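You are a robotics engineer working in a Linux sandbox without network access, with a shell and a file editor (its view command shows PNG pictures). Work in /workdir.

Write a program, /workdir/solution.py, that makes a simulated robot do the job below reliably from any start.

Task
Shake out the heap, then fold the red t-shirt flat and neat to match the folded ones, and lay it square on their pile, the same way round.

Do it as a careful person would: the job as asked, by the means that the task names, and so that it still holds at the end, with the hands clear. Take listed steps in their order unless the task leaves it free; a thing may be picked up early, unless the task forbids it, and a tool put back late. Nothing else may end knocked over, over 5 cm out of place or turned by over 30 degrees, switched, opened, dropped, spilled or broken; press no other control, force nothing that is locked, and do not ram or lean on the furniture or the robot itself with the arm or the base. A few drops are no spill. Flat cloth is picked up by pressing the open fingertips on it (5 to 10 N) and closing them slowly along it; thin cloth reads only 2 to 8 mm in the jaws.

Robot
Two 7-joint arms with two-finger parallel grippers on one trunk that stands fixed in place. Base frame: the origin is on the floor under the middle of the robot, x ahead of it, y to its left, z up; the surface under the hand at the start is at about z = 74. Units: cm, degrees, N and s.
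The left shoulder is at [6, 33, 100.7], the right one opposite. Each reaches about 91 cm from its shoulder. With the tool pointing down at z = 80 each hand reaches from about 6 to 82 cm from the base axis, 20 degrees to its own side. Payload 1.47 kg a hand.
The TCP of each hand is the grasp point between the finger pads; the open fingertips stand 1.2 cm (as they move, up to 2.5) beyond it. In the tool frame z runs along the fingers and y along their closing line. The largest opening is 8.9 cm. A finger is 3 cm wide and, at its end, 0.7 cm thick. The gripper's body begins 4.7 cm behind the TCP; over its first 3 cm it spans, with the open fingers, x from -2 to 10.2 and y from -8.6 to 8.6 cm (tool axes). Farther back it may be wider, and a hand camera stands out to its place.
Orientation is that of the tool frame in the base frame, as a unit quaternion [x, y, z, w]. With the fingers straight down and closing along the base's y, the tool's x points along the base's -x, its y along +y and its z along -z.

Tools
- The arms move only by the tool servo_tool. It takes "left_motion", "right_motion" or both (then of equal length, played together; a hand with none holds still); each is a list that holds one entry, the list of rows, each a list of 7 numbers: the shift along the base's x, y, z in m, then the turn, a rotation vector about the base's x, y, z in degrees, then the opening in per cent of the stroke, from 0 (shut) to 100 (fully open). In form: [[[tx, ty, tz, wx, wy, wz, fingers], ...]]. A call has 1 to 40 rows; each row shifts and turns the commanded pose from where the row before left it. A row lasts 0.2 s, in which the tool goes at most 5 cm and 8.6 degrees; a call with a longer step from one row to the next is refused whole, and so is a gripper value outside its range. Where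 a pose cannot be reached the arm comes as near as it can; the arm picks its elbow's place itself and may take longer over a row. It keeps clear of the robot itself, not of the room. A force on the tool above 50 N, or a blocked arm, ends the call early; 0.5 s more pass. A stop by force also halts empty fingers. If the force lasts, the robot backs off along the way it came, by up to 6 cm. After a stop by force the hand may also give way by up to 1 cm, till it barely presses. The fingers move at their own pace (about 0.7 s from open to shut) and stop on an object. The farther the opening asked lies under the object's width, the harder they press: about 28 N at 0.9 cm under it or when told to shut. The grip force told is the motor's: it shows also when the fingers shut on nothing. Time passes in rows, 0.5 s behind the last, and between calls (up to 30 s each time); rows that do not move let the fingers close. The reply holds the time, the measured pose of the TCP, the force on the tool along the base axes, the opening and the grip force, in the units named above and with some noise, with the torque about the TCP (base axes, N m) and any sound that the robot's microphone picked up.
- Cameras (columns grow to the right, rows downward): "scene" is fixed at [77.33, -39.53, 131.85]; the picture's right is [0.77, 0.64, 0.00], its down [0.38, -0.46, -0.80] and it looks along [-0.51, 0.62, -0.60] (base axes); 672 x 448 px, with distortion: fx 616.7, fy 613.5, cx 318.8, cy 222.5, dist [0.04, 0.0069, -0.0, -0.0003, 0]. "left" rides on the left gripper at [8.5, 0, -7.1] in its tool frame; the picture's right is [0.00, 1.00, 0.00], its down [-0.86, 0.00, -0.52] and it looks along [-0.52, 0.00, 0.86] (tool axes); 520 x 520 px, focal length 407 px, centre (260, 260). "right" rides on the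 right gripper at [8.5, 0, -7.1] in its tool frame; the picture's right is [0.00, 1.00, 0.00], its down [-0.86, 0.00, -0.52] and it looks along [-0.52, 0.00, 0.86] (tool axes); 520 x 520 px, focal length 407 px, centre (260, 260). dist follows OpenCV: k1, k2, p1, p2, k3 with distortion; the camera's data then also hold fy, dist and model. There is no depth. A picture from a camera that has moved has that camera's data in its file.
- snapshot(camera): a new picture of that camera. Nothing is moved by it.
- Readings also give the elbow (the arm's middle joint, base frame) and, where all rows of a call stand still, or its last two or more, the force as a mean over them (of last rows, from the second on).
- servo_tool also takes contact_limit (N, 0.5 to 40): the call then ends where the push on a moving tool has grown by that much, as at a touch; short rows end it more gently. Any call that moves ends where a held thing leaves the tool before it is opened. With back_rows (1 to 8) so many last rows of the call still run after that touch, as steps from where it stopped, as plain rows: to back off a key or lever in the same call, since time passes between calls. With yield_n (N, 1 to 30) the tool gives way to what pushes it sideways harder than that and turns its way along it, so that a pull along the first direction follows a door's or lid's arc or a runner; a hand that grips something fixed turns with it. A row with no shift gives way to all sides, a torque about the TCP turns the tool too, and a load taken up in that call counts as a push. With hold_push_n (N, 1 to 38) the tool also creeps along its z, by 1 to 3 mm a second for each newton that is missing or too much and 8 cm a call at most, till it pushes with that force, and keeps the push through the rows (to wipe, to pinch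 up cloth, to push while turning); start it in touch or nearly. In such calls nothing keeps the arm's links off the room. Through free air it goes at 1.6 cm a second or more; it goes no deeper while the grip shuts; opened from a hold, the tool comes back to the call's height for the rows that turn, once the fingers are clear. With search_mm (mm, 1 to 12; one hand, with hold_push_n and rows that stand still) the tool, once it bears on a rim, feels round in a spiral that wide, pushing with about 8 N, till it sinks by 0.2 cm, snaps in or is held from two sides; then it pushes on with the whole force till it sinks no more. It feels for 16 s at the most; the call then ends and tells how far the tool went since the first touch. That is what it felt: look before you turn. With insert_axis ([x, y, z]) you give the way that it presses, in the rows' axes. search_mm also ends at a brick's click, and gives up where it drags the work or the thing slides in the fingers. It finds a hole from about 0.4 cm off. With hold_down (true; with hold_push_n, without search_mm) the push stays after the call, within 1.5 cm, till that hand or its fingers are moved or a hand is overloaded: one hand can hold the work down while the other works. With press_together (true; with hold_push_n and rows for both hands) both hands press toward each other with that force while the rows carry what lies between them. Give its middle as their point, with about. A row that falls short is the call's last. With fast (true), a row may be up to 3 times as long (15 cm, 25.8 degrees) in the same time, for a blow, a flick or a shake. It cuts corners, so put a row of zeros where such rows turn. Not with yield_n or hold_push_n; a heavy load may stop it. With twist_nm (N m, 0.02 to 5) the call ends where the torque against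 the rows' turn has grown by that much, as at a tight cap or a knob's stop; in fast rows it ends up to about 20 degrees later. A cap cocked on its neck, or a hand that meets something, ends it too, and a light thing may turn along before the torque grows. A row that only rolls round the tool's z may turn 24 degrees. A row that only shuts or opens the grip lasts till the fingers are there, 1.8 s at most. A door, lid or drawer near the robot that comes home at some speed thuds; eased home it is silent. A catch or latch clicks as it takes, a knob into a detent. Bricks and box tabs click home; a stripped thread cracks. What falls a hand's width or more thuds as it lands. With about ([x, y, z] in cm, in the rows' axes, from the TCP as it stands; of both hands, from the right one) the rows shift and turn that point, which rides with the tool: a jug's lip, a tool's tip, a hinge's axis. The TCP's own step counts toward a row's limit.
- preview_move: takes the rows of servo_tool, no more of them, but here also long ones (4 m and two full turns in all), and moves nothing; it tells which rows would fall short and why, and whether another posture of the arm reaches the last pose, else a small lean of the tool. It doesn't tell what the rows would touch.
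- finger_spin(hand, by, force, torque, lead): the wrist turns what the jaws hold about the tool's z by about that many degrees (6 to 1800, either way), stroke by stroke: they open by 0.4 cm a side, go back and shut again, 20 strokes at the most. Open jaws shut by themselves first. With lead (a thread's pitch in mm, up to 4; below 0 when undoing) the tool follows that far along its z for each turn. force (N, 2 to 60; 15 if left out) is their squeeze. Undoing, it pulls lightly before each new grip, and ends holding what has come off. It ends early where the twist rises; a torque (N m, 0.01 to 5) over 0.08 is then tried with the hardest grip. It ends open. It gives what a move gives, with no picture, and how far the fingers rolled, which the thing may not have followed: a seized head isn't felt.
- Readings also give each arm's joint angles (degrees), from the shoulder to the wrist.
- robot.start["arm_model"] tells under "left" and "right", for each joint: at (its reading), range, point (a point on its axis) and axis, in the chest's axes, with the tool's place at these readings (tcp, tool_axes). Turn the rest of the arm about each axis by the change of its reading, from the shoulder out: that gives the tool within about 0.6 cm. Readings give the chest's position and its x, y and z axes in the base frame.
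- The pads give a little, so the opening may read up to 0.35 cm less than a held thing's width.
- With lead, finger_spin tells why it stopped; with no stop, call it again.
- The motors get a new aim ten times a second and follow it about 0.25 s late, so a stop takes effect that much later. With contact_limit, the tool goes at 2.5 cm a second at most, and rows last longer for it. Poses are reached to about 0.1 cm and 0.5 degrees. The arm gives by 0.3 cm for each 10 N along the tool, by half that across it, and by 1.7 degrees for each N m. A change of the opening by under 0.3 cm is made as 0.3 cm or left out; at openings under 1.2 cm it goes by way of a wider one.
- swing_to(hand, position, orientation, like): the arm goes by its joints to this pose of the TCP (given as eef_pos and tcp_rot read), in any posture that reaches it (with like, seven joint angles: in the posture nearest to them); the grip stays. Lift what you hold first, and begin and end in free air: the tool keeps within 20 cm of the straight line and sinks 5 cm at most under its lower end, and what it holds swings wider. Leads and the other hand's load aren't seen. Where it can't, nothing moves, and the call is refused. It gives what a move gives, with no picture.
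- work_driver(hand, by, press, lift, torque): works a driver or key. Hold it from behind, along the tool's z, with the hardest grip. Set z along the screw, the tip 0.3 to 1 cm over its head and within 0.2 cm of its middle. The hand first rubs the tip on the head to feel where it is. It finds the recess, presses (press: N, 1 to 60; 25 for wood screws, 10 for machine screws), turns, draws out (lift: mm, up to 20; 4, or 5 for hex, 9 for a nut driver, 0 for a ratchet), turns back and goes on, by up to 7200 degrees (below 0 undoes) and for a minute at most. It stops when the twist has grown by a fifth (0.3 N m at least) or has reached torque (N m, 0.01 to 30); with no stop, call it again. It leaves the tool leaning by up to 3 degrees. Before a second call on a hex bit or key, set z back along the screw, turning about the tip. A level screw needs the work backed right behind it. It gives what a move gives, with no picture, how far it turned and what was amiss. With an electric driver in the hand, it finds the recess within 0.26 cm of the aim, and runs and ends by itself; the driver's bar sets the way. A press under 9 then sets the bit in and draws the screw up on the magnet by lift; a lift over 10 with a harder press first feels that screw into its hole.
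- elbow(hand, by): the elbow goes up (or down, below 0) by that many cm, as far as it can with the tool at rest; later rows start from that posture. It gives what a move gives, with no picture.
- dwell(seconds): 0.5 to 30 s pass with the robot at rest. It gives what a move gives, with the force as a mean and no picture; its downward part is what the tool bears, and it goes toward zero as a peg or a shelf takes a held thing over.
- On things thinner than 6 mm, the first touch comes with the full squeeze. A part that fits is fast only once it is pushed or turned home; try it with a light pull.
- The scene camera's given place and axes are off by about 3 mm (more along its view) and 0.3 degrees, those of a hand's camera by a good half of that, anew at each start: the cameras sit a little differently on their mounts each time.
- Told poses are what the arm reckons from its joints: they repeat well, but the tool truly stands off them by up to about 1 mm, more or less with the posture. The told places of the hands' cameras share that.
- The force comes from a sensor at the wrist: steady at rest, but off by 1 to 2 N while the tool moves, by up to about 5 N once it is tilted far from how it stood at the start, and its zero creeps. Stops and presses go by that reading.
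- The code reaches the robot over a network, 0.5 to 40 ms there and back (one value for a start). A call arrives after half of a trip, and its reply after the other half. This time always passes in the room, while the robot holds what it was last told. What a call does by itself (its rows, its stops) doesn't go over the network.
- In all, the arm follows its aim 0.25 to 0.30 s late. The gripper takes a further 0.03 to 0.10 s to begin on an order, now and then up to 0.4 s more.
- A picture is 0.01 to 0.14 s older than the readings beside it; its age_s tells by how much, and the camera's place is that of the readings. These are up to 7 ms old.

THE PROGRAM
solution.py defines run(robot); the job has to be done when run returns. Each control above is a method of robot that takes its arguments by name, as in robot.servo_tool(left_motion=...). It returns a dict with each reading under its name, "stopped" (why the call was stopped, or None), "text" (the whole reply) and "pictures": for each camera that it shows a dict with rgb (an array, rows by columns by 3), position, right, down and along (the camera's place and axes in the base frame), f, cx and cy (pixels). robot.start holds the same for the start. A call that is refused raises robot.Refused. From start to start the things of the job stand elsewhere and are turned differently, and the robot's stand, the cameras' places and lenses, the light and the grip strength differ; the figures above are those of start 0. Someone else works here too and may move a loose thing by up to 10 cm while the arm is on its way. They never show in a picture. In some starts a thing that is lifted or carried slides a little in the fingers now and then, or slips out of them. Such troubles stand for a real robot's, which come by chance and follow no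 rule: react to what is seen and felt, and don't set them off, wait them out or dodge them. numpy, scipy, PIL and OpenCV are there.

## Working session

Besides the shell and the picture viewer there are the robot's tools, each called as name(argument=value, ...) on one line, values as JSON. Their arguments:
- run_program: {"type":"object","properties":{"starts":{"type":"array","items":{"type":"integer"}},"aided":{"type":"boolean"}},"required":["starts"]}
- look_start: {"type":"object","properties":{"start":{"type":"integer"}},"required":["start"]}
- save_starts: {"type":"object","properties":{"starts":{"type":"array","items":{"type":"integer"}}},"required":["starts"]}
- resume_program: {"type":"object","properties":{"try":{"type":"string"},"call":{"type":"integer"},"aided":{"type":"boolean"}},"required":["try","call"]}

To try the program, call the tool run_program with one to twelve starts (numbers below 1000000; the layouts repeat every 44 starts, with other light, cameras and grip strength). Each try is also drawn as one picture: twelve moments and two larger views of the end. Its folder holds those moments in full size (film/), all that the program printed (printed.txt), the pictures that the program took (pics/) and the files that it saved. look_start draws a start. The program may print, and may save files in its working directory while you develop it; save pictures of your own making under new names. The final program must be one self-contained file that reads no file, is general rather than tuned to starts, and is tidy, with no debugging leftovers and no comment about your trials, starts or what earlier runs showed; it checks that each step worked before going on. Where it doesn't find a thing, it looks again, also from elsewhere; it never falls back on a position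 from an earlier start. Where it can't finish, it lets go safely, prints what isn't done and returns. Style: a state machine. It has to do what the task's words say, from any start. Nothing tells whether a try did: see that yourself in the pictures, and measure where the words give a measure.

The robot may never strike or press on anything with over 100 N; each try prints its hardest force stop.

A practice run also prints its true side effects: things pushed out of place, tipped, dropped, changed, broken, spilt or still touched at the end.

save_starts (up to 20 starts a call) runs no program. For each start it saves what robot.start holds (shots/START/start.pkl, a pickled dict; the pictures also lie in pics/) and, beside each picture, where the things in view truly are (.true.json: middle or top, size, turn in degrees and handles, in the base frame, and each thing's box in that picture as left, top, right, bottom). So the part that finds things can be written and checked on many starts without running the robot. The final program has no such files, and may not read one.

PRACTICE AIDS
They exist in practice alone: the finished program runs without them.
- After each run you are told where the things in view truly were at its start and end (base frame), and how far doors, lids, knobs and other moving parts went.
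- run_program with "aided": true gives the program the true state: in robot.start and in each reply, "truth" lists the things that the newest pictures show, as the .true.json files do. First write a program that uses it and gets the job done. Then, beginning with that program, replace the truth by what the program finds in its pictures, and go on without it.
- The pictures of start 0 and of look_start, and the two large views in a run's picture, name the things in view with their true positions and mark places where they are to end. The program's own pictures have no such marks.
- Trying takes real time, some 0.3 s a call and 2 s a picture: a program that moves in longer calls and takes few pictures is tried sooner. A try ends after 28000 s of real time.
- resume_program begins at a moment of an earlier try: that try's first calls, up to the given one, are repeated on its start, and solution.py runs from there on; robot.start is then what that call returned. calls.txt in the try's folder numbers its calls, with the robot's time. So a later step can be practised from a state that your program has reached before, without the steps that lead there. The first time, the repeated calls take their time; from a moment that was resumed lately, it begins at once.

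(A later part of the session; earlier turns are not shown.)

View /workdir/runs/005_start0/film.png

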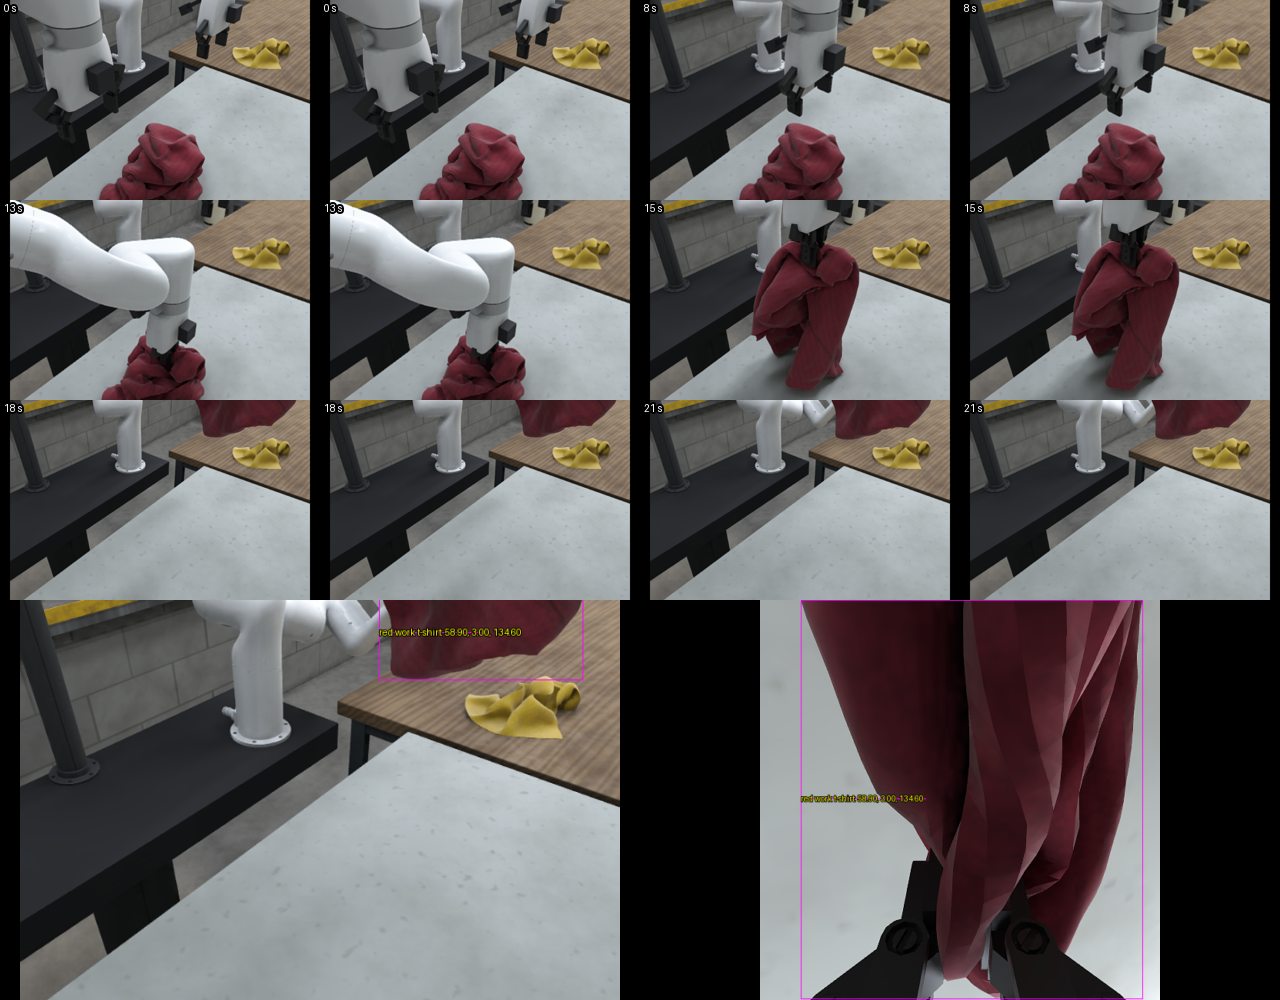

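```bash
cd /workdir; python3 -c "
import cv2, numpy as np
d='runs/005_start0/pics/'
ims=[cv2.imread(d+n+'.png') for n in ['002_left','003_right','006_right','018_left']]
cv2.imwrite('tmp/m.png',np.vstack([np.hstack(ims[:2]),np.hstack(ims[2:])]))
"
```

```text
(no output)
```

View /workdir/tmp/m.png

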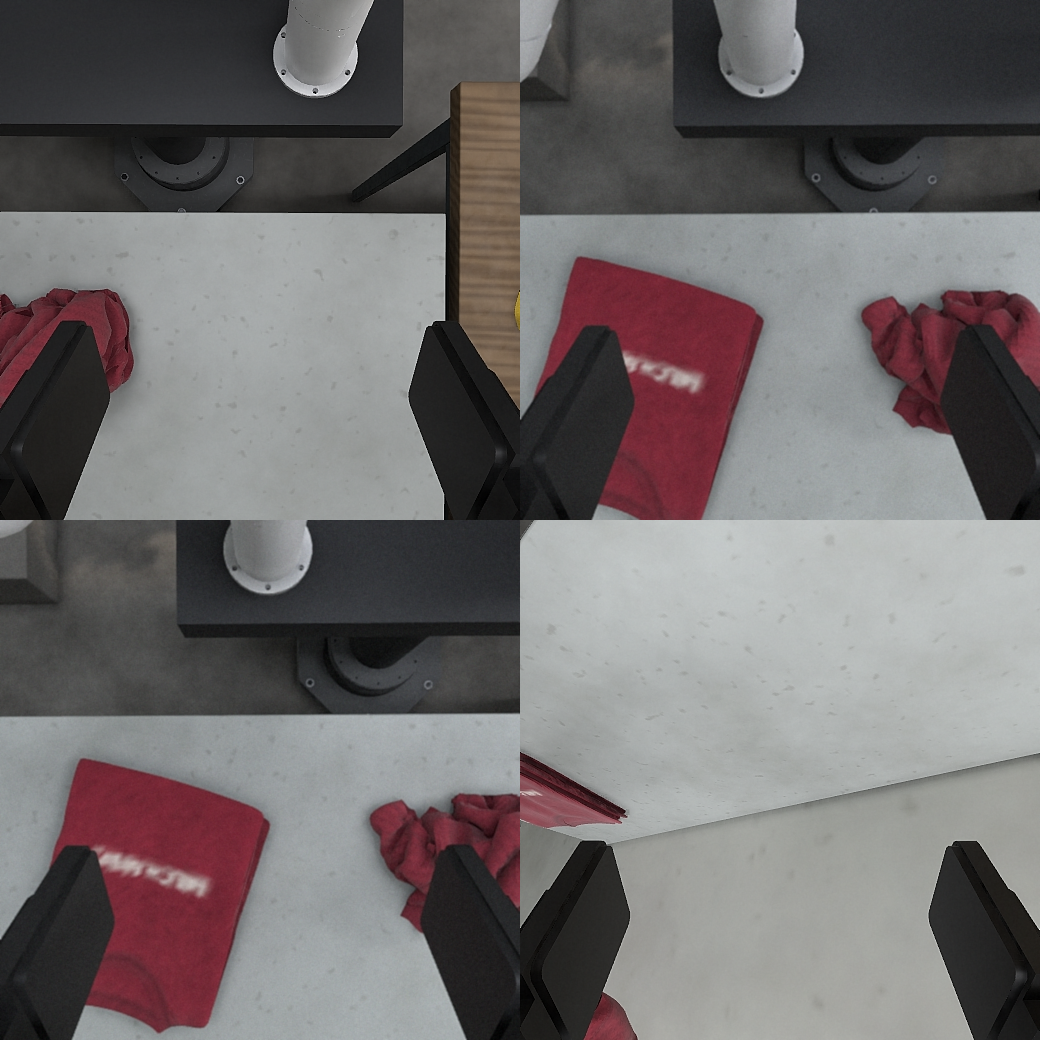

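```bash
cd /workdir; cat > src/kin.py <<'EOF'
import numpy as np, pickle
from scipy.spatial.transform import Rotation as Rot
D0 = Rot.from_quat([1, 0, 0, 0])
def aim(az=0., tilt=0., spin=0.):
    return Rot.from_euler('ZYZ', [az, -tilt, spin], degrees=True) * D0
class Arm:
    def __init__(s, m, chest=(0,0,100.7)):
        s.at=np.array(m['at']); s.lim=np.array(m['range']); s.P=np.array(m['point'])+chest
        s.A=np.array(m['axis']); s.A/=np.linalg.norm(s.A,axis=1)[:,None]
        s.tcp=np.array(m['tcp'])+chest; s.R=np.array(m['tool_axes']).T
    def fk(s,q):
        Rs=Rot.from_rotvec(s.A*np.radians(q-s.at)[:,None]).as_matrix()
        R=np.eye(3); t=np.zeros(3); P=[];A=[]
        for i in range(7):
            P.append(R@s.P[i]+t); A.append(R@s.A[i])
            t=t+R@(s.P[i]-Rs[i]@s.P[i]); R=R@Rs[i]
        return R@s.tcp+t, R@s.R, np.array(P), np.array(A)
    def ik(s,p,R,q,rest=None,it=60):
        q=np.array(q,float); R=R.as_matrix()
        for k in range(it):
            c,M,P,A=s.fk(q)
            e=np.r_[p-c, 20*Rot.from_matrix(R@M.T).as_rotvec()]
            J=np.vstack([np.cross(A,c-P).T,20*A.T])
            Ji=J.T@np.linalg.inv(J@J.T+4*np.eye(6))
            d=Ji@e
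            if rest is not None and k<it-12: d+=(np.eye(7)-Ji@J)@np.radians(rest-q)*.2
            d*=min(1,.3/max(np.abs(d).max(),1e-9))
            q=np.clip(q+np.degrees(d),s.lim[:,0]+3,s.lim[:,1]-3)
        return q,np.linalg.norm(e)
def arms():
    d=pickle.load(open('/workdir/shots/0/start.pkl','rb'))
    return {s:Arm(d['arm_model'][s]) for s in ('left','right')}
EOF
cat > tmp/t1.py <<'EOF'
import sys; sys.path.insert(0,'src')
from kin import *
np.set_printoptions(precision=1,suppress=True,linewidth=200)
A=arms()
print(A['right'].fk(np.array([122.1, -14.0, -67.5, 73.9, -60.5, 42.8, -136.4]))[0])
for s in A:
    for q in ([0,0,0,90,0,90,0],[0,-20,0,120,0,80,0]):
        c,M,P,_=A[s].fk(np.array(q,float)); print(s,q,c,M[:,0],M[:,2],P[3])
rest=np.array([0,0,0,90,0,60,0.])
for s,p,R in [('left',[45,20,100],aim()),('right',[45,-20,100],aim()),('left',[45,20,138],aim(0,45)),('left',[52,20,135],aim(0,31)),('left',[48,15,168],aim(-25,100)),('left',[48,15,160],aim(-25,90)),('right',[45,0,168],aim(40,105)),('right',[80,15,76],aim(33,60)),('left',[84,33,76],aim(0,25))]:
    q,e=A[s].ik(np.array(p,float),R,rest,rest); print(s,p,q,round(e,2),A[s].fk(q)[2][3])
import glob
for i in range(44):
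    d=pickle.load(open(f'shots/{i}/start.pkl','rb'))
    p=d['pictures']['left']; g=p['rgb'][:,200:320].astype(float).mean((1,2))
    k=np.argmin(g[300:515]-g[296:511])+300-1
    r=p['along']+(k-260)/p['f']*p['down']; t=(74-p['position'][2])/r[2]
    print(i, round((p['position']+t*r)[0],1), d['chest position'],end='; ')
EOF
python3 tmp/t1.py
```

```text
[ 54.9   0.1 150.1]
left [0, 0, 0, 90, 0, 90, 0] [ 53.1  33.  113.1] [1. 0. 0.] [ 0.  0. -1.] [ 11.2  33.  130. ]
left [0, -20, 0, 120, 0, 80, 0] [ 43.6  33.  107. ] [1. 0. 0.] [ 0.  0. -1.] [  0.9  33.  130. ]
right [0, 0, 0, 90, 0, 90, 0] [ 53.1 -33.  113.1] [ 1. -0.  0.] [ 0. -0. -1.] [ 11.2 -33.  130. ]
right [0, -20, 0, 120, 0, 80, 0] [ 43.6 -33.  107. ] [ 1. -0.  0.] [ 0. -0. -1.] [  0.9 -33.  130. ]
left [45, 20, 100] [  7.4 -12.5  10.2 124.5   2.4  67.8  16.4] 0.0 [  4.6  32.2 130.4]
right [45, -20, 100] [  7.4 -12.5  10.2 124.5   2.4  67.8  16.4] 0.0 [  4.6 -32.3 130.4]
left [45, 20, 138] [  1.  -28.7  15.3  92.5  -5.2  72.   17. ] 0.0 [ -3.7  31.8 128.8]
left [52, 20, 135] [ 6.7 -7.  12.3 70.7 -8.3 86.6 17.6] 0.0 [  7.4  31.7 130.4]
left [48, 15, 168] [ 13.2 -12.4   7.1  67.6  10.8  24.9  -7.4] 0.0 [  4.7  32.6 130.4]
left [48, 15, 160] [ 15.3 -21.7   4.8  84.2  11.3  27.7  -8.3] 0.0 [  0.1  34.2 129.9]
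right [45, 0, 168] [19.1 -3.4 19.7 62.7  3.3 15.5 -1.7] 0.0 [  8.4 -30.3 130.2]
right [80, 15, 76] [32.9 93.8  0.2 28.  -0.3 -1.5  0.1] 1.0 [ 30.3 -17.3  93.5]
left [84, 33, 76] [ 0.  63.2  0.  63.2  0.  28.6  0. ] 0.0 [ 34.5  33.  109.2]
0 88.7 [-0.0, 0.01, 100.7]; 1 83.9 [-0.0, 0.01, 100.7]; 2 78.9 [0.01, 0.01, 100.71]; 3 89.2 [-0.0, 0.01, 100.7]; 4 88.7 [-0.0, -0.0, 100.7]; 5 88.6 [-0.0, -0.01, 100.72]; 6 79.4 [0.0, -0.01, 100.68]; 7 84.2 [0.02, -0.01, 100.69]; 8 84.2 [0.01, -0.0, 100.69]; 9 94.6 [0.0, -0.01, 100.69]; 10 94.0 [-0.0, 0.01, 100.7]; 11 79.2 [-0.0, 0.0, 100.69]; 12 84.1 [-0.01, 0.0, 100.68]; 13 84.4 [0.0, -0.0, 100.69]; 14 94.0 [0.0, 0.01, 100.69]; 15 84.1 [-0.01, -0.01, 100.7]; 16 89.1 [0.01, -0.01, 100.7]; 17 88.9 [-0.0, 0.0, 100.7]; 18 88.8 [0.0, 0.01, 100.71]; 19 84.0 [0.01, -0.01, 100.7]; 20 83.7 [-0.0, -0.01, 100.7]; 21 88.6 [-0.02, -0.01, 100.68]; 22 83.9 [-0.0, -0.01, 100.71]; 23 89.4 [-0.0, 0.01, 100.7]; 24 89.4 [-0.01, 0.0, 100.71]; 25 89.8 [-0.01, -0.0, 100.71]; 26 89.0 [0.03, 0.01, 100.69]; 27 79.6 [-0.0, 0.01, 100.71]; 28 89.4 [-0.01, -0.01, 100.71]; 29 78.5 [-0.02, -0.01, 100.7]; 30 94.4 [0.01, 0.01, 100.7]; 31 84.1 [0.0, -0.01, 100.71]; 32 88.7 [0.01, 0.01, 100.72]; 33 89.4 [-0.0, 0.01, 100.7]; 34 95.3 [0.02, 0.02, 100.69]; 35 78.7 [-0.01, 0.0, 100.71]; 36 94.1 [-0.0, 0.01, 100.7]; 37 84.0 [-0.01, -0.0, 100.71]; 38 84.0 [0.0, -0.01, 100.7]; 39 84.1 [-0.02, -0.01, 100.7]; 40 83.8 [0.01, -0.02, 100.69]; 41 88.7 [-0.0, 0.01, 100.7]; 42 84.1 [-0.0, 0.02, 100.71]; 43 94.0 [0.01, -0.01, 100.7]; 
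```

```bash
cd /workdir; cat > src/lib.py <<'EOF'
import numpy as np
import cv2
from scipy.spatial.transform import Rotation as Rot

SIDES = ('left', 'right')
OTHER = {'left': 'right', 'right': 'left'}
SIGN = {'left': 1.0, 'right': -1.0}
TABLE_Z = 74.0
STROKE = 8.9
FINGERS_DOWN = Rot.from_quat([1, 0, 0, 0])


def vec(*v):
    return np.array(v, float)


def unit(v):
    return np.asarray(v, float) / max(np.linalg.norm(v), 1e-9)


def at(xy, z):
    return vec(xy[0], xy[1], z)


def perp(v):
    return vec(-v[1], v[0])


def heading(v):
    return float(np.degrees(np.arctan2(v[1], v[0])))


def direction(deg):
    return vec(np.cos(np.radians(deg)), np.sin(np.radians(deg)))


def wrap(deg):
    return (deg + 180.0) % 360.0 - 180.0


def aim(azimuth=0.0, tilt=0.0, spin=0.0):
    """Fingers down, then leaning by tilt toward the azimuth, with the camera on top."""
    return Rot.from_euler('ZYZ', [azimuth, -tilt, spin], degrees=True) * FINGERS_DOWN


def tip_length(opening):
    """How far the fingertips stand beyond the TCP at an opening in cm."""
    return np.sqrt(5.5 ** 2 - (opening / 2 - 0.87) ** 2) - 3.0


def shoulder(side):
    return vec(6, 33 * SIGN[side], 100.7)


def stretch(side, p, rot):
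    """Distance from the shoulder to the wrist for a pose; the arm is straight at 65 cm."""
    z = rot.apply([0, 0, 1])
    d = p - 24.7 * z - shoulder(side)
    along = d @ z
    return float(np.hypot(np.linalg.norm(d - along * z) - 7.6, along))


class Hands:
    """Moves the two hands along paths of poses."""

    def __init__(self, robot):
        self.robot = robot
        self.state = dict(robot.start)
        self.opening = {s: (self.width(s) if self.state[s + '_finger_force'] < 5 else 0.0) for s in SIDES}

    def pos(self, side):
        return np.array(self.state[side + '_eef_pos'], float)

    def rot(self, side):
        return Rot.from_quat(self.state[side + '_tcp_rot'])

    def force(self, side):
        return np.array(self.state[side + '_force'], float)

    def width(self, side):
        return float(self.state[side + '_grip_width'])

    def call(self, name, **arguments):
        reply = getattr(self.robot, name)(**arguments)
        self.state.update(reply)
        return reply

    def picture(self, camera):
        return self.call('snapshot', camera=camera)['pictures'][camera]

    def play(self, poses, **options):
        """poses: for each hand a list of (position, rotation, opening), one for each row."""
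        rows = {}
        for side, track in poses.items():
            p, q = self.pos(side), self.rot(side)
            rows[side] = []
            for position, rotation, opening in track:
                turn = (rotation * q.inv()).as_rotvec(degrees=True)
                percent = np.clip(100 * opening / STROKE, 0, 100)
                rows[side].append([float(v) for v in (*((position - p) / 100), *turn, percent)])
                p, q = position, rotation
            self.opening[side] = track[-1][2]
        for first in range(0, len(rows[side]), 40):
            reply = self.call('servo_tool', **{s + '_motion': [r[first:first + 40]] for s, r in rows.items()}, **options)
            if reply['stopped']:
                return False
        return True

    def follow(self, paths, step=4.8, rest=0, **options):
        """paths: for each hand equally many waypoints (position, rotation[, opening]); None keeps a value."""
        turn = 24.0 if options.get('fast') else 8.2
        now = {s: (self.pos(s), self.rot(s), self.opening[s]) for s in paths}
        poses = {s: [] for s in paths}
        for points in zip(*paths.values()):
            goal, count = {}, 1
            for side, point in zip(paths, points):
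                point = list(point) + [None] * (3 - len(point))
                p, q, w = (old if new is None else new for old, new in zip(now[side], point))
                goal[side] = (np.array(p, float), q, w)
                angle = np.degrees((q * now[side][1].inv()).magnitude())
                count = max(count, int(np.ceil(np.linalg.norm(p - now[side][0]) / step)), int(np.ceil(angle / turn)))
            for side, (p, q, w) in goal.items():
                p0, q0, _ = now[side]
                axis = (q * q0.inv()).as_rotvec()
                poses[side] += [(p0 + t * (p - p0), Rot.from_rotvec(t * axis) * q0, w) for t in np.arange(1, count + 1) / count]
            now = goal
        for side in poses:
            poses[side] += [now[side]] * rest
        done = self.play(poses, **options)
        return done and all(np.linalg.norm(self.pos(s) - now[s][0]) < 1.5 for s in paths)


# ---------------------------------------------------------------- pictures

CELL = 0.25
X0, X1, Y0, Y1 = 5.0, 105.0, -85.0, 75.0
GRID_X = np.arange(X0, X1, CELL)
GRID_Y = np.arange(Y0, Y1, CELL)
FINGER_OUTLINE = np.array([(0, 385), (52, 308), (104, 308), (124, 395), (80, 520), (0, 520)])


def project(pic, points):
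    d = np.asarray(points, float) - pic['position']
    depth = np.maximum(d @ pic['along'], 1e-3)
    u, v = d @ pic['right'] / depth, d @ pic['down'] / depth
    if 'dist' in pic:
        r2 = u * u + v * v
        gain = 1 + pic['dist'][0] * r2 + pic['dist'][1] * r2 * r2
        u, v = u * gain, v * gain
    return pic['cx'] + pic['f'] * u, pic['cy'] + pic.get('fy', pic['f']) * v


def redness(rgb):
    rgb = rgb.astype(np.float32)
    return (rgb[..., 0] - rgb[..., 1]) / (rgb[..., 0] + rgb[..., 1] + 12)


def plan_view(pictures, z):
    """The pictures of the hand cameras as one map of the plane at height z (rows: x, columns: y)."""
    grid = np.stack(np.broadcast_arrays(GRID_X[:, None], GRID_Y[None, :], z), -1)
    colour = np.zeros(grid.shape, np.uint8)
    best = np.zeros(grid.shape[:2], np.float32)
    for pic in pictures:
        clear = np.ones(pic['rgb'].shape[:2], np.uint8)
        cv2.fillPoly(clear, [FINGER_OUTLINE, FINGER_OUTLINE * (-1, 1) + (520, 0)], 0)
        u, v = (c.astype(np.float32) for c in project(pic, grid))
        seen = cv2.remap(clear, u, v, cv2.INTER_NEAREST)
        score = seen / np.linalg.norm(grid - pic['position'], axis=-1)
        better = score > best
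        colour[better] = cv2.remap(pic['rgb'], u, v, cv2.INTER_LINEAR, borderMode=cv2.BORDER_REPLICATE)[better]
        best = np.maximum(best, score)
    return colour, best > 0


def cell_points(mask):
    i, j = np.nonzero(mask)
    return np.stack([GRID_X[i], GRID_Y[j]], 1)


def blobs(mask, least=20.0):
    """Connected parts of a map mask of at least so many square cm, the largest first."""
    count, labels, stats, _ = cv2.connectedComponentsWithStats(mask.astype(np.uint8), connectivity=4)
    order = [k for k in np.argsort(-stats[:, 4]) if k and stats[k, 4] * CELL ** 2 >= least]
    return [labels == k for k in order]
EOF
cat > src/dev.py <<'EOF'

# ---- development only
import time, pickle
np.set_printoptions(precision=1, suppress=True, linewidth=220)
T0 = time.time()
_call = Hands.call
_N = [0]
def _logged(self, name, **a):
    t = time.time(); c = self.state['clock']
    r = _call(self, name, **a)
    _N[0] += 1
    s = self.state
    if name == 'snapshot':
        print(f"#{_N[0]} snap {a['camera']}")
        pickle.dump({'pic': r['pictures'][a['camera']], 'truth': r.get('truth'), 'state': {k: v for k, v in s.items() if k not in ('pictures', 'text', 'arm_model')}}, open(f"s{_N[0]:03d}_{a['camera']}.pkl", 'wb'))
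        return r
    n = max([len(v[0]) for k, v in a.items() if k.endswith('_motion')] or [0])
    o = {k: v for k, v in a.items() if not k.endswith('_motion') and name == 'servo_tool'}
    print(f"#{_N[0]} {name[:5]} n={n} {o or ''} t={s['clock']} (+{s['clock']-c:.1f}, wall {time.time()-t:.0f}/{time.time()-T0:.0f})", 'STOP ' + str(r['stopped']) if r.get('stopped') else '')
    for h in SIDES:
        if h + '_motion' in a or a.get('hand') == h:
            print(f"     {h[0]} {self.pos(h)} F{self.force(h)} w{self.width(h)} j{np.round(s[h+'_joint angles']).astype(int)}")
    known = ('clock', 'left_', 'right_', 'chest', 'left joints allow', 'right joints allow')
    extra = [l for l in r['text'].split('\n') if not l.startswith(known)]
    if extra: print('     TEXT', ' | '.join(extra)[:400])
    return r
Hands.call = _logged
def truth(h):
    for t in h.state.get('truth') or []:
        if 'work' in t['name']: return t
def tell(h, tag=''):
    t = truth(h)
    print('==', tag, *([] if t is None else ['H', t['own_corners'][:2], 'S', t['own_corners'][2:], 'N', t['neck'], 'open', t['lies_open'], 'top', t['top_z']]))
def save_map(name, colour):
    cv2.imwrite(f'{_N[0]:03d}_{name}.png', colour[::-1, ::-1, ::-1])
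EOF
cat > src/e2.py <<'EOF'

REST = [0, -10, 0, 110, 0, 70, 0]

def pinch_rot(side, xy, closing):
    out = heading(xy - shoulder(side)[:2])
    az = out + (heading(closing) + 90 - out + 90) % 180 - 90
    for lean in (0, 10, 20, 30, 40, 50):
        for pull in (0, 0.3):
            r = aim(az + pull * (out - az), lean)
            if stretch(side, at(xy, 82), r) < 61: return r
    return aim(out, 55)

def hold_rot(side, p, least=20):
    az = heading(p[:2] - shoulder(side)[:2])
    for lean in range(least, 125, 5):
        if stretch(side, p, aim(az, lean)) < 60: break
    return aim(az, lean)

def pinch(h, spots, opening=5.0, push=7):
    """spots: side -> (xy, closing)"""
    rots = {s: pinch_rot(s, xy, c) for s, (xy, c) in spots.items()}
    def tcp(s, z, w): return at(spots[s][0], z) - tip_length(w) * rots[s].apply([0, 0, 1])
    h.follow({s: [(tcp(s, 90, opening), rots[s], opening), (tcp(s, 75.2, opening), rots[s], opening)] for s in spots})
    h.follow({s: [(None, None)] for s in spots}, rest=3, hold_push_n=push)
    ws = np.linspace(opening, 0, 7)[1:]
    h.play({s: [(h.pos(s) + vec(0, 0, 0.02 * (k + 1)), h.rot(s), w) for k, w in enumerate(ws)] for s in spots}, hold_push_n=push)

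LOOK = {'left': (vec(44, 22, 138), aim(0, 42)), 'right': (vec(44, -25, 138), aim(0, 42))}

def run(robot):
    h = Hands(robot)
    for s in SIDES:
        h.call('swing_to', hand=s, position=[float(v) for v in LOOK[s][0]], orientation=[float(v) for v in LOOK[s][1].as_quat()], like=[0, -20, 0, 90, 0, 70, 0])
    pics = [h.picture(s) for s in SIDES]
    colour, seen = plan_view(pics, 75.0); save_map('start', colour)
    parts = blobs((redness(colour) > 0.25) & (GRID_Y[None, :] < 40) & (GRID_X[:, None] > 18), 100)
    heap = max(parts, key=lambda m: cell_points(m)[:, 1].mean())
    P = cell_points(heap); c = P.mean(0)
    tell(h, 'start')
    t = truth(h)
    tip = vec(*t['own_corners'][2][:2]); d = unit(tip - c)
    print('heap', c, 'farthest', P[np.argmax(np.linalg.norm(P - c, axis=1))], 'sleeve', tip)
    xm = t['centre'][0] + 7
    pinch(h, {'right': (tip - 1.5 * d, perp(d))}, 6.0)
    h.picture('left'); tell(h, 'pinched')
    top = vec(xm - 12, 0, 168)
    watch = (vec(25, 62, 125), aim(-60, 100))
    p = h.pos('right'); mid = at(p, 110)
    h.follow({'right': [(mid, hold_rot('right', mid)), (top, hold_rot('right', top))], 'left': [(vec(35, 50, 130), aim(-20, 70)), watch]})
    h.picture('left'); tell(h, 'lifted')
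    q = h.rot('right')
    h.play({'right': [(top + vec(0, 0, dz), q, 0) for dz in (-14, -14, 0, 0, -14, 0, -14, 0, 0)]}, fast=True)
    h.picture('left'); h.picture('scene'); tell(h, 'shaken')
    a, b = vec(xm - 8, 8, 155), vec(xm - 8, -28, 118)
    h.follow({'right': [(a, hold_rot('right', a)), (b, hold_rot('right', b))], 'left': [(vec(35, 50, 130), aim(-20, 70)), (vec(xm - 8, 20, 120), aim(0, 35))]})
    colour, seen = plan_view([h.picture('left')], 75.0); save_map('strip', colour)
    h.picture('scene'); tell(h, 'strip')
    P = cell_points(blobs((redness(colour) > 0.25) & (GRID_Y[None, :] < 40) & (GRID_X[:, None] > 18), 50)[0])
    tip = P[np.argmax(P[:, 1])]
    near = P[np.linalg.norm(P - tip, axis=1) < 8].mean(0); d = unit(tip - near)
    print('tip', tip, d)
    pinch(h, {'left': (tip - 2.5 * d, perp(d))}, 6.0)
    tell(h, 'pinched 2')
    a, b = vec(xm - 5, 42, 145), vec(xm - 5, -30, 145)
    m = at(h.pos('left'), 95)
    h.follow({'left': [(m, None), (a, aim(0, 65))], 'right': [(None, None), (b, aim(0, 65))]})
    h.picture('scene'); tell(h, 'both')
    h.follow({'left': [(a + vec(0, 22, 0), None)]}, contact_limit=4)
    for c in ('scene', 'left', 'right'): h.picture(c)
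    tell(h, 'taut')
    print('span', np.linalg.norm(h.pos('left') - h.pos('right')))
    a, b = h.pos('left') - vec(0, 3, 0), h.pos('right') + vec(0, 3, 0)
    h.play({s: [(p + vec(0, 0, dz), h.rot(s), 0) for dz in (-12, 0, -12, 0, 0)] for s, p in (('left', a), ('right', b))}, fast=True)
    h.picture('scene'); tell(h, 'shaken')
    h.follow({s: [(vec(xm + 14, p[1], 128), aim(0, 65)), (vec(xm - 22, p[1], 88), aim(0, 10)), (vec(xm - 25, y, 80), aim(0, 0)), (None, None, 6.0), (vec(xm - 20, y, 100), aim(0, 20), 8.9), LOOK[s]] for s, p, y in (('left', a, 48), ('right', b, -24))})
    pics = [h.picture(s) for s in SIDES]; h.picture('scene')
    colour, seen = plan_view(pics, 75.0); save_map('laid', colour); tell(h, 'laid')
EOF
cat src/lib.py src/dev.py src/e2.py > solution.py; python3 -c "
import solution as s, numpy as np
for p in [(45,0,168),(42,0,168),(50,8,155),(50,-28,118)]:
    r=s.hold_rot('right',s.vec(*p)); print(r.apply([0,0,1]), s.stretch('right',s.vec(*p),r))
print(s.stretch('left',s.vec(72,55,128),s.aim(0,65)), s.stretch('left',s.vec(53,60,145),s.aim(0,65)), s.stretch('left',*s.LOOK['left']))
"
```

```text
[0.7 0.6 0.4] 59.294682650217716
[0.7 0.7 0.3] 59.961404710980624
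[ 0.7  0.7 -0. ] 58.625846766917
[ 0.3  0.  -0.9] 47.54547075408873
54.78174843357835 58.2123834361727 53.95984978808146
```

run_program(starts=[0,1], aided=true)

```text
start 0: the program ran to its end; ended at 59 s after 31 calls; force stops 0; side effects: none; picture: runs/006_start0/film.png
truly, at the start (base frame, cm): red work t-shirt middle [50.7, -3.7, 78.4], its own corners (two of the hem, then the upper outer ends) [[41.3, -4.5, 74.3], [51.7, -1.9, 74.2], [42.6, -16.2, 75.2], [43.8, 2.2, 74.1]], the middle of its top edge [61.6, -6.9, 74.4], 12% lying open; folded red t-shirt middle [56.4, -51.2, 76.9], turned -106.0 degrees; folded red t-shirt middle [57.9, -50.5, 74.9], turned -109.0 degrees
truly, at the end (base frame, cm): red work t-shirt middle [43.6, 10.9, 74.9], its own corners (two of the hem, then the upper outer ends) [[31.5, 50.2, 75.2], [55.5, 18.0, 74.1], [34.7, -26.3, 78.5], [69.1, 26.6, 74.6]], the middle of its top edge [56.4, -8.9, 74.2], 51% lying open
56.4, -13.4, 74.6]] S [[48.3, -28.0, 115.8], [59.4, -2.8, 74.1]] N [46.7, -30.4, 79.6] open 0.21 top 118.2
tip [48.2 13.2] [-0.2  1. ]
#17 servo n=15  t=36.5 (+3.6, wall 16/155) 
     l [48.6 10.8 77.3] F[-0.3 -0.2  0. ] w5.98 j[ 19  21   8 126  -5  34 -49]
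#18 servo n=4 {'hold_push_n': 7} t=37.8 (+1.3, wall 6/161) 
     l [48.6 10.8 76.2] F[ 0.2 -0.7  1.3] w5.98 j[ 19  22   8 126  -5  32 -48]
#19 servo n=6 {'hold_push_n': 7} t=41.6 (+3.8, wall 17/178) 
     l [48.6 10.8 76.5] F[-1.  -0.7  6.4] w0.44 j[ 19  22   8 126  -5  32 -48]
== pinched 2 H [[48.2, 13.5, 76.1], [56.4, -13.4, 74.6]] S [[48.3, -28.1, 115.9], [59.4, -2.8, 74.1]] N [46.7, -30.5, 79.6] open 0.2 top 118.3
#20 servo n=17  t=45.6 (+4.0, wall 24/202) 
     l [ 52.6  42.1 144.8] F[ 0.3 -1.3 -1.6] w0.44 j[ -6 -25  -7  94  13  47 -17]
     r [ 52.7 -30.  145. ] F[-1.2  2.5 -2.8] w0.41 j[ 14 -26  -5  95 -14  46  11]
#21 snap scene
== both H [[52.0, 42.2, 142.0], [55.4, 14.4, 115.9]] S [[53.3, -29.9, 142.5], [58.2, 23.6, 103.0]] N [56.3, -11.8, 112.5] open 0.12 top 148.3
#22 servo n=5 {'contact_limit': 4} t=48.9 (+3.3, wall 16/218) STOP stopped in row 2 (left hand): the force on the tool changed by as much as was asked; the commanded pose now lies on the row's line, as far along as the tool got
     l [ 52.8  47.7 144.7] F[ 0.6 -3.6 -1.7] w0.48 j[ -4 -21 -15  90  18  49 -25]
     TEXT stopped in row 2 (left hand): the force on the tool changed by as much as was asked; the commanded pose now lies on the row's line, as far along as the tool got
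#23 snap scene
#24 snap left
#25 snap right
== taut H [[52.2, 47.8, 141.9], [55.4, 16.9, 118.6]] S [[53.3, -29.5, 142.4], [57.6, 26.1, 105.3]] N [55.9, -8.7, 114.7] open 0.11 top 148.0
span 77.23030040081419
#26 servo n=5 {'fast': True} t=50.8 (+1.9, wall 11/231) 
     l [ 52.7  44.8 144.6] F[ 1.7 -0.5 -1.8] w0.44 j[ -4 -23 -11  93  15  48 -21]
     r [ 52.8 -26.8 144.8] F[-0.4  2.3 -3.4] w0.31 j[ 12 -25   0  95 -14  47  14]
#27 snap scene
== shaken H [[52.2, 44.9, 141.8], [53.9, 17.5, 114.3]] S [[53.4, -26.7, 142.3], [53.8, 26.2, 103.2]] N [57.8, -8.8, 112.0] open 0.13 top 148.0
#28 servo n=36  t=59.1 (+8.3, wall 40/272) 
     l [ 44.   22.  138.2] F[ 0.2 -0.2 -0.7] w8.87 j[-15 -31  20  90   6  78   8]
     r [ 44.  -25.  138.2] F[-1.3  0.3 -2. ] w8.84 j[ 17 -29   1  91 -12  78  16]
#29 snap left
#30 snap right
#31 snap scene
== laid H [[31.5, 50.2, 75.2], [55.5, 18.0, 74.1]] S [[34.7, -26.3, 78.5], [69.1, 26.6, 74.6]] N [56.4, -8.9, 74.2] open 0.51 top 78.7

start 1: the program ran to its end; ended at 54 s after 31 calls; force stops 0; side effects: none; picture: runs/006_start1/film.png
truly, at the start (base frame, cm): red work t-shirt middle [47.3, -13.2, 78.4], its own corners (two of the hem, then the upper outer ends) [[56.7, -12.5, 74.3], [46.3, -15.1, 74.2], [55.4, -0.7, 75.2], [54.2, -19.2, 74.1]], the middle of its top edge [36.4, -10.1, 74.4], 12% lying open
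truly, at the end (base frame, cm): red work t-shirt middle [38.7, 12.4, 74.7], its own corners (two of the hem, then the upper outer ends) [[28.0, 49.9, 74.1], [49.8, 19.9, 74.1], [27.7, -25.5, 75.9], [66.6, 27.4, 74.6]], the middle of its top edge [54.6, -8.4, 74.2], 56% lying open
.2], [49.1, -11.5, 74.6]] S [[49.0, -27.7, 117.1], [52.9, 3.4, 74.1]] N [49.4, -28.9, 79.2] open 0.22 top 117.9
tip [41.  11.2] [-0.4  0.9]
#17 servo n=13  t=31.9 (+3.3, wall 15/131) 
     l [42.   8.9 77.2] F[ 0.3 -0.2  0.1] w6.0 j[ 19  14  14 136  -6  30 -26]
#18 servo n=4 {'hold_push_n': 7} t=33.3 (+1.4, wall 7/137) 
     l [42.1  8.9 76.3] F[-1.2  0.9  6. ] w6.04 j[ 19  16  14 136  -7  28 -26]
#19 servo n=6 {'hold_push_n': 7} t=36.8 (+3.5, wall 21/158) 
     l [42.1  8.8 76.8] F[-1.  -0.2  6.1] w0.76 j[ 20  15  14 137  -7  28 -26]
== pinched 2 H [[41.1, 11.2, 75.5], [49.1, -11.5, 74.5]] S [[49.0, -27.7, 117.2], [52.9, 3.3, 74.1]] N [49.7, -28.8, 79.3] open 0.21 top 118.0
#20 servo n=17  t=40.9 (+4.1, wall 26/184) 
     l [ 49.2  42.1 144.7] F[ 0.  -2.5 -0.9] w0.72 j[ -2 -30  -9  98  10  49 -15]
     r [ 49.3 -29.8 145. ] F[ 0.   4.2 -0.1] w0.32 j[  1 -32   3 100  -3  47   5]
#21 snap scene
== both H [[49.2, 42.2, 141.8], [52.2, 17.8, 117.8]] S [[51.7, -29.9, 146.4], [55.5, 25.0, 103.4]] N [52.3, -10.5, 113.3] open 0.13 top 147.7
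#22 servo n=5 {'contact_limit': 4} t=43.9 (+3.0, wall 16/201) STOP stopped in row 2 (left hand): the force on the tool changed by as much as was asked; the commanded pose now lies on the row's line, as far along as the tool got
     l [ 49.3  46.5 144.8] F[-0.5 -5.6 -1. ] w0.76 j[  0 -28 -16  95  13  50 -22]
     TEXT stopped in row 2 (left hand): the force on the tool changed by as much as was asked; the commanded pose now lies on the row's line, as far along as the tool got
#23 snap scene
#24 snap left
#25 snap right
== taut H [[49.3, 46.6, 141.8], [52.2, 19.7, 119.9]] S [[51.7, -29.2, 146.5], [55.2, 27.2, 104.9]] N [52.6, -8.2, 114.6] open 0.12 top 147.8
span 75.6806514242577
#26 servo n=5 {'fast': True} t=45.7 (+1.8, wall 10/214) 
     l [ 49.1  43.8 144.8] F[-0.7 -1.4 -0.8] w0.68 j[ -2 -30 -12  97  11  49 -18]
     r [ 49.  -26.5 145.3] F[-1.4  2.8  0.2] w0.32 j[ -1 -32   8  99  -4  47   9]
#27 snap scene
== shaken H [[49.1, 43.9, 141.9], [51.7, 20.4, 115.9]] S [[51.5, -26.6, 146.7], [52.8, 27.9, 102.3]] N [53.9, -8.2, 112.8] open 0.13 top 147.6
#28 servo n=37  t=54.2 (+8.5, wall 34/249) 
     l [ 44.2  21.9 138. ] F[0.3 0.  0.2] w8.88 j[-14 -30  20  90   5  77   9]
     r [ 44.3 -25.  137.8] F[-0.2  1.2  0.6] w8.88 j[  4 -29   8  92  -4  76  12]
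#29 snap left
#30 snap right
#31 snap scene
== laid H [[28.0, 49.9, 74.1], [49.8, 19.9, 74.1]] S [[27.7, -25.5, 75.9], [66.6, 27.4, 74.6]] N [54.6, -8.4, 74.2] open 0.56 top 77.8
```

```bash
cd /workdir; cat > tmp/mont.py <<'EOF'
import sys, cv2, numpy as np, glob, os
def mont(files, h=400, W=2000, out='/workdir/tmp/m.png', label=True):
    ims=[]
    for f in files:
        im=cv2.imread(f) if isinstance(f,str) else f
        im=cv2.resize(im,(int(im.shape[1]*h/im.shape[0]),h),interpolation=cv2.INTER_AREA)
        if isinstance(f,str) and label: cv2.putText(im,f.split('runs/')[-1].replace('pics/','').replace('.png','').replace('start',''),(3,14),0,0.5,(0,255,255),1)
        ims.append(im)
    rows=[[]]
    for im in ims:
        if sum(i.shape[1] for i in rows[-1])+im.shape[1]>W: rows.append([])
        rows[-1].append(im)
    rows=[np.hstack(r) for r in rows]; w=max(r.shape[1] for r in rows)
    cv2.imwrite(out,np.vstack([np.pad(r,((0,0),(0,w-r.shape[1]),(0,0))) for r in rows]))
if __name__=='__main__':
    mont(sys.argv[3:],int(sys.argv[1]),int(sys.argv[2]))
EOF
ls runs/006_start0 runs/006_start0/pics | tr '\n' ' '; head -42 runs/006_start0/printed.txt | cut -c1-220; python3 tmp/mont.py 330 1900 $(ls runs/006_start0/pics/*.png | tail -n +6) runs/006_start[01]/*laid.png runs/006_start0/*strip.png
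```

```text
runs/006_start0: 004_start.png 015_strip.png 031_laid.png calls.txt film film.png pics printed.txt s003_left.pkl s004_right.pkl s008_left.pkl s010_left.pkl s012_left.pkl s013_scene.pkl s015_left.pkl s016_scene.pkl s021_scene.pkl s023_scene.pkl s024_left.pkl s025_right.pkl s027_scene.pkl s029_left.pkl s030_right.pkl s031_scene.pkl solution.py  runs/006_start0/pics: 000_left.json 000_left.png 000_right.json 000_right.png 000_scene.json 000_scene.png 004_left.json 004_left.png 005_right.json 005_right.png 010_left.json 010_left.png 012_left.json 012_left.png 015_left.json 015_left.png 016_scene.json 016_scene.png 018_left.json 018_left.png 019_scene.json 019_scene.png 025_scene.json 025_scene.png 027_scene.json 027_scene.png 028_left.json 028_left.png 029_right.json 029_right.png 031_scene.json 031_scene.png 034_left.json 034_left.png 035_right.json 035_right.png 036_scene.json 036_scene.png #1 swing n=0  t=4.0 (+4.0, wall 3/3) 
     l [ 44.  22. 138.] F[ 0.6  0.2 -0.3] w8.87 j[  2 -28  12  90  -5  77  15]
#2 swing n=0  t=7.5 (+3.5, wall 2/5) 
     r [ 44.  -24.9 138. ] F[-0.8  0.6 -2. ] w8.87 j[  2 -30   9  92  -3  76  11]
#3 snap left
#4 snap right
== start H [[41.3, -4.5, 74.3], [51.7, -1.9, 74.2]] S [[42.6, -16.2, 75.2], [43.8, 2.2, 74.1]] N [61.6, -6.9, 74.4] open 0.12 top 88.4
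heap [50.9 -5.3] farthest [ 44.  -18.2] sleeve [ 42.6 -16.2]
#5 servo n=14  t=11.0 (+3.5, wall 4/10) 
     r [ 43.4 -15.1  77.2] F[-0.3 -0.3 -0.4] w5.98 j[ 18  12   7 140  -2  29 -26]
#6 servo n=4 {'hold_push_n': 7} t=12.3 (+1.3, wall 8/19) 
     r [ 43.6 -15.1  76.4] F[-0.8 -1.4  4.9] w6.05 j[ 19  13   6 140  -3  27 -25]
#7 servo n=6 {'hold_push_n': 7} t=20.1 (+7.8, wall 45/64) 
     r [ 43.6 -15.1  76.9] F[-0.4 -0.6  7.1] w0.44 j[ 19  12   6 140  -3  27 -25]
#8 snap left
== pinched H [[41.3, -4.5, 74.3], [51.7, -1.9, 74.2]] S [[42.3, -16.7, 75.4], [43.8, 2.2, 74.1]] N [61.6, -6.9, 74.4] open 0.11 top 88.2
#9 servo n=20  t=24.8 (+4.7, wall 28/93) 
     l [ 25.1  61.9 125.1] F[ 0.9 -0.7 -0.5] w8.87 j[ 43 -99 -60 106  10  88 -58]
     r [ 45.6  -0.  167.6] F[ 0.8  2.4 -0.8] w0.37 j[24 -4 16 71  9 -2 -8]
#10 snap left
== lifted H [[44.5, 8.8, 95.9], [54.2, 1.0, 118.0]] S [[47.2, 1.5, 166.3], [58.0, -1.1, 103.1]] N [41.1, -0.4, 134.7] open 0.08 top 170.6
#11 servo n=9 {'fast': True} t=28.4 (+3.6, wall 18/112) 
     r [ 45.6  -0.1 168. ] F[ 0.6  2.2 -0.3] w0.37 j[39 -3  2 70  4 -2 -4]
#12 snap left
#13 snap scene
== shaken H [[41.5, 5.8, 95.5], [53.2, 0.3, 118.1]] S [[47.3, 1.5, 166.9], [56.6, -1.0, 102.7]] N [40.5, -1.2, 135.1] open 0.07 top 171.0
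#14 servo n=18  t=32.9 (+4.5, wall 24/138) 
     l [ 49.8  19.9 120. ] F[ 0.   0.  -0.4] w8.87 j[  1 -28  15 118  -3  56  17]
     r [ 49.7 -27.9 118. ] F[-0.7  0.1 -1.4] w0.37 j[ 20 -22 -11 110  -5  72   4]
#15 snap left
#16 snap scene
== strip H [[48.7, 13.4, 75.6], [56.4, -13.4, 74.6]] S [[48.3, -28.0, 115.8], [59.4, -2.8, 74.1]] N [46.7, -30.4, 79.6] open 0.21 top 118.2
tip [48.2 13.2] [-0.2  1. ]
#17 servo n=15  t=36.5 (+3.6, wall 16/155) 
     l [48.6 10.8 77.3] F[-0.3 -0.2  0. ] w5.98 j[ 19  21   8 126  -5  34 -49]
#18 servo n=4 {'hold_push_n': 7} t=37.8 (+1.3, wall 6/161) 
     l [48.6 10.8 76.2] F[ 0.2 -0.7  1.3] w5.98 j[ 19  22   8 126  -5  32 -48]
#19 servo n=6 {'hold_push_n': 7} t=41.6 (+3.8, wall 17/178) 
     l [48.6 10.8 76.5] F[-1.  -0.7  6.4] w0.44 j[ 19  22   8 126  -5  32 -48]
== pinched 2 H [[48.2, 13.5, 76.1], [56.4, -13.4, 74.6]] S [[48.3, -28.1, 115.9], [59.4, -2.8, 74.1]] N [46.7, -30.5, 79.6] open 0.2 top 118.3
#20 servo n=17  t=45.6 (+4.0, wall 24/202) 
     l [ 52.6  42.1 144.8] F[ 0.3 -1.3 -1.6] w0.44 j[ -6 -25  -7  94  13  47 -17]
```

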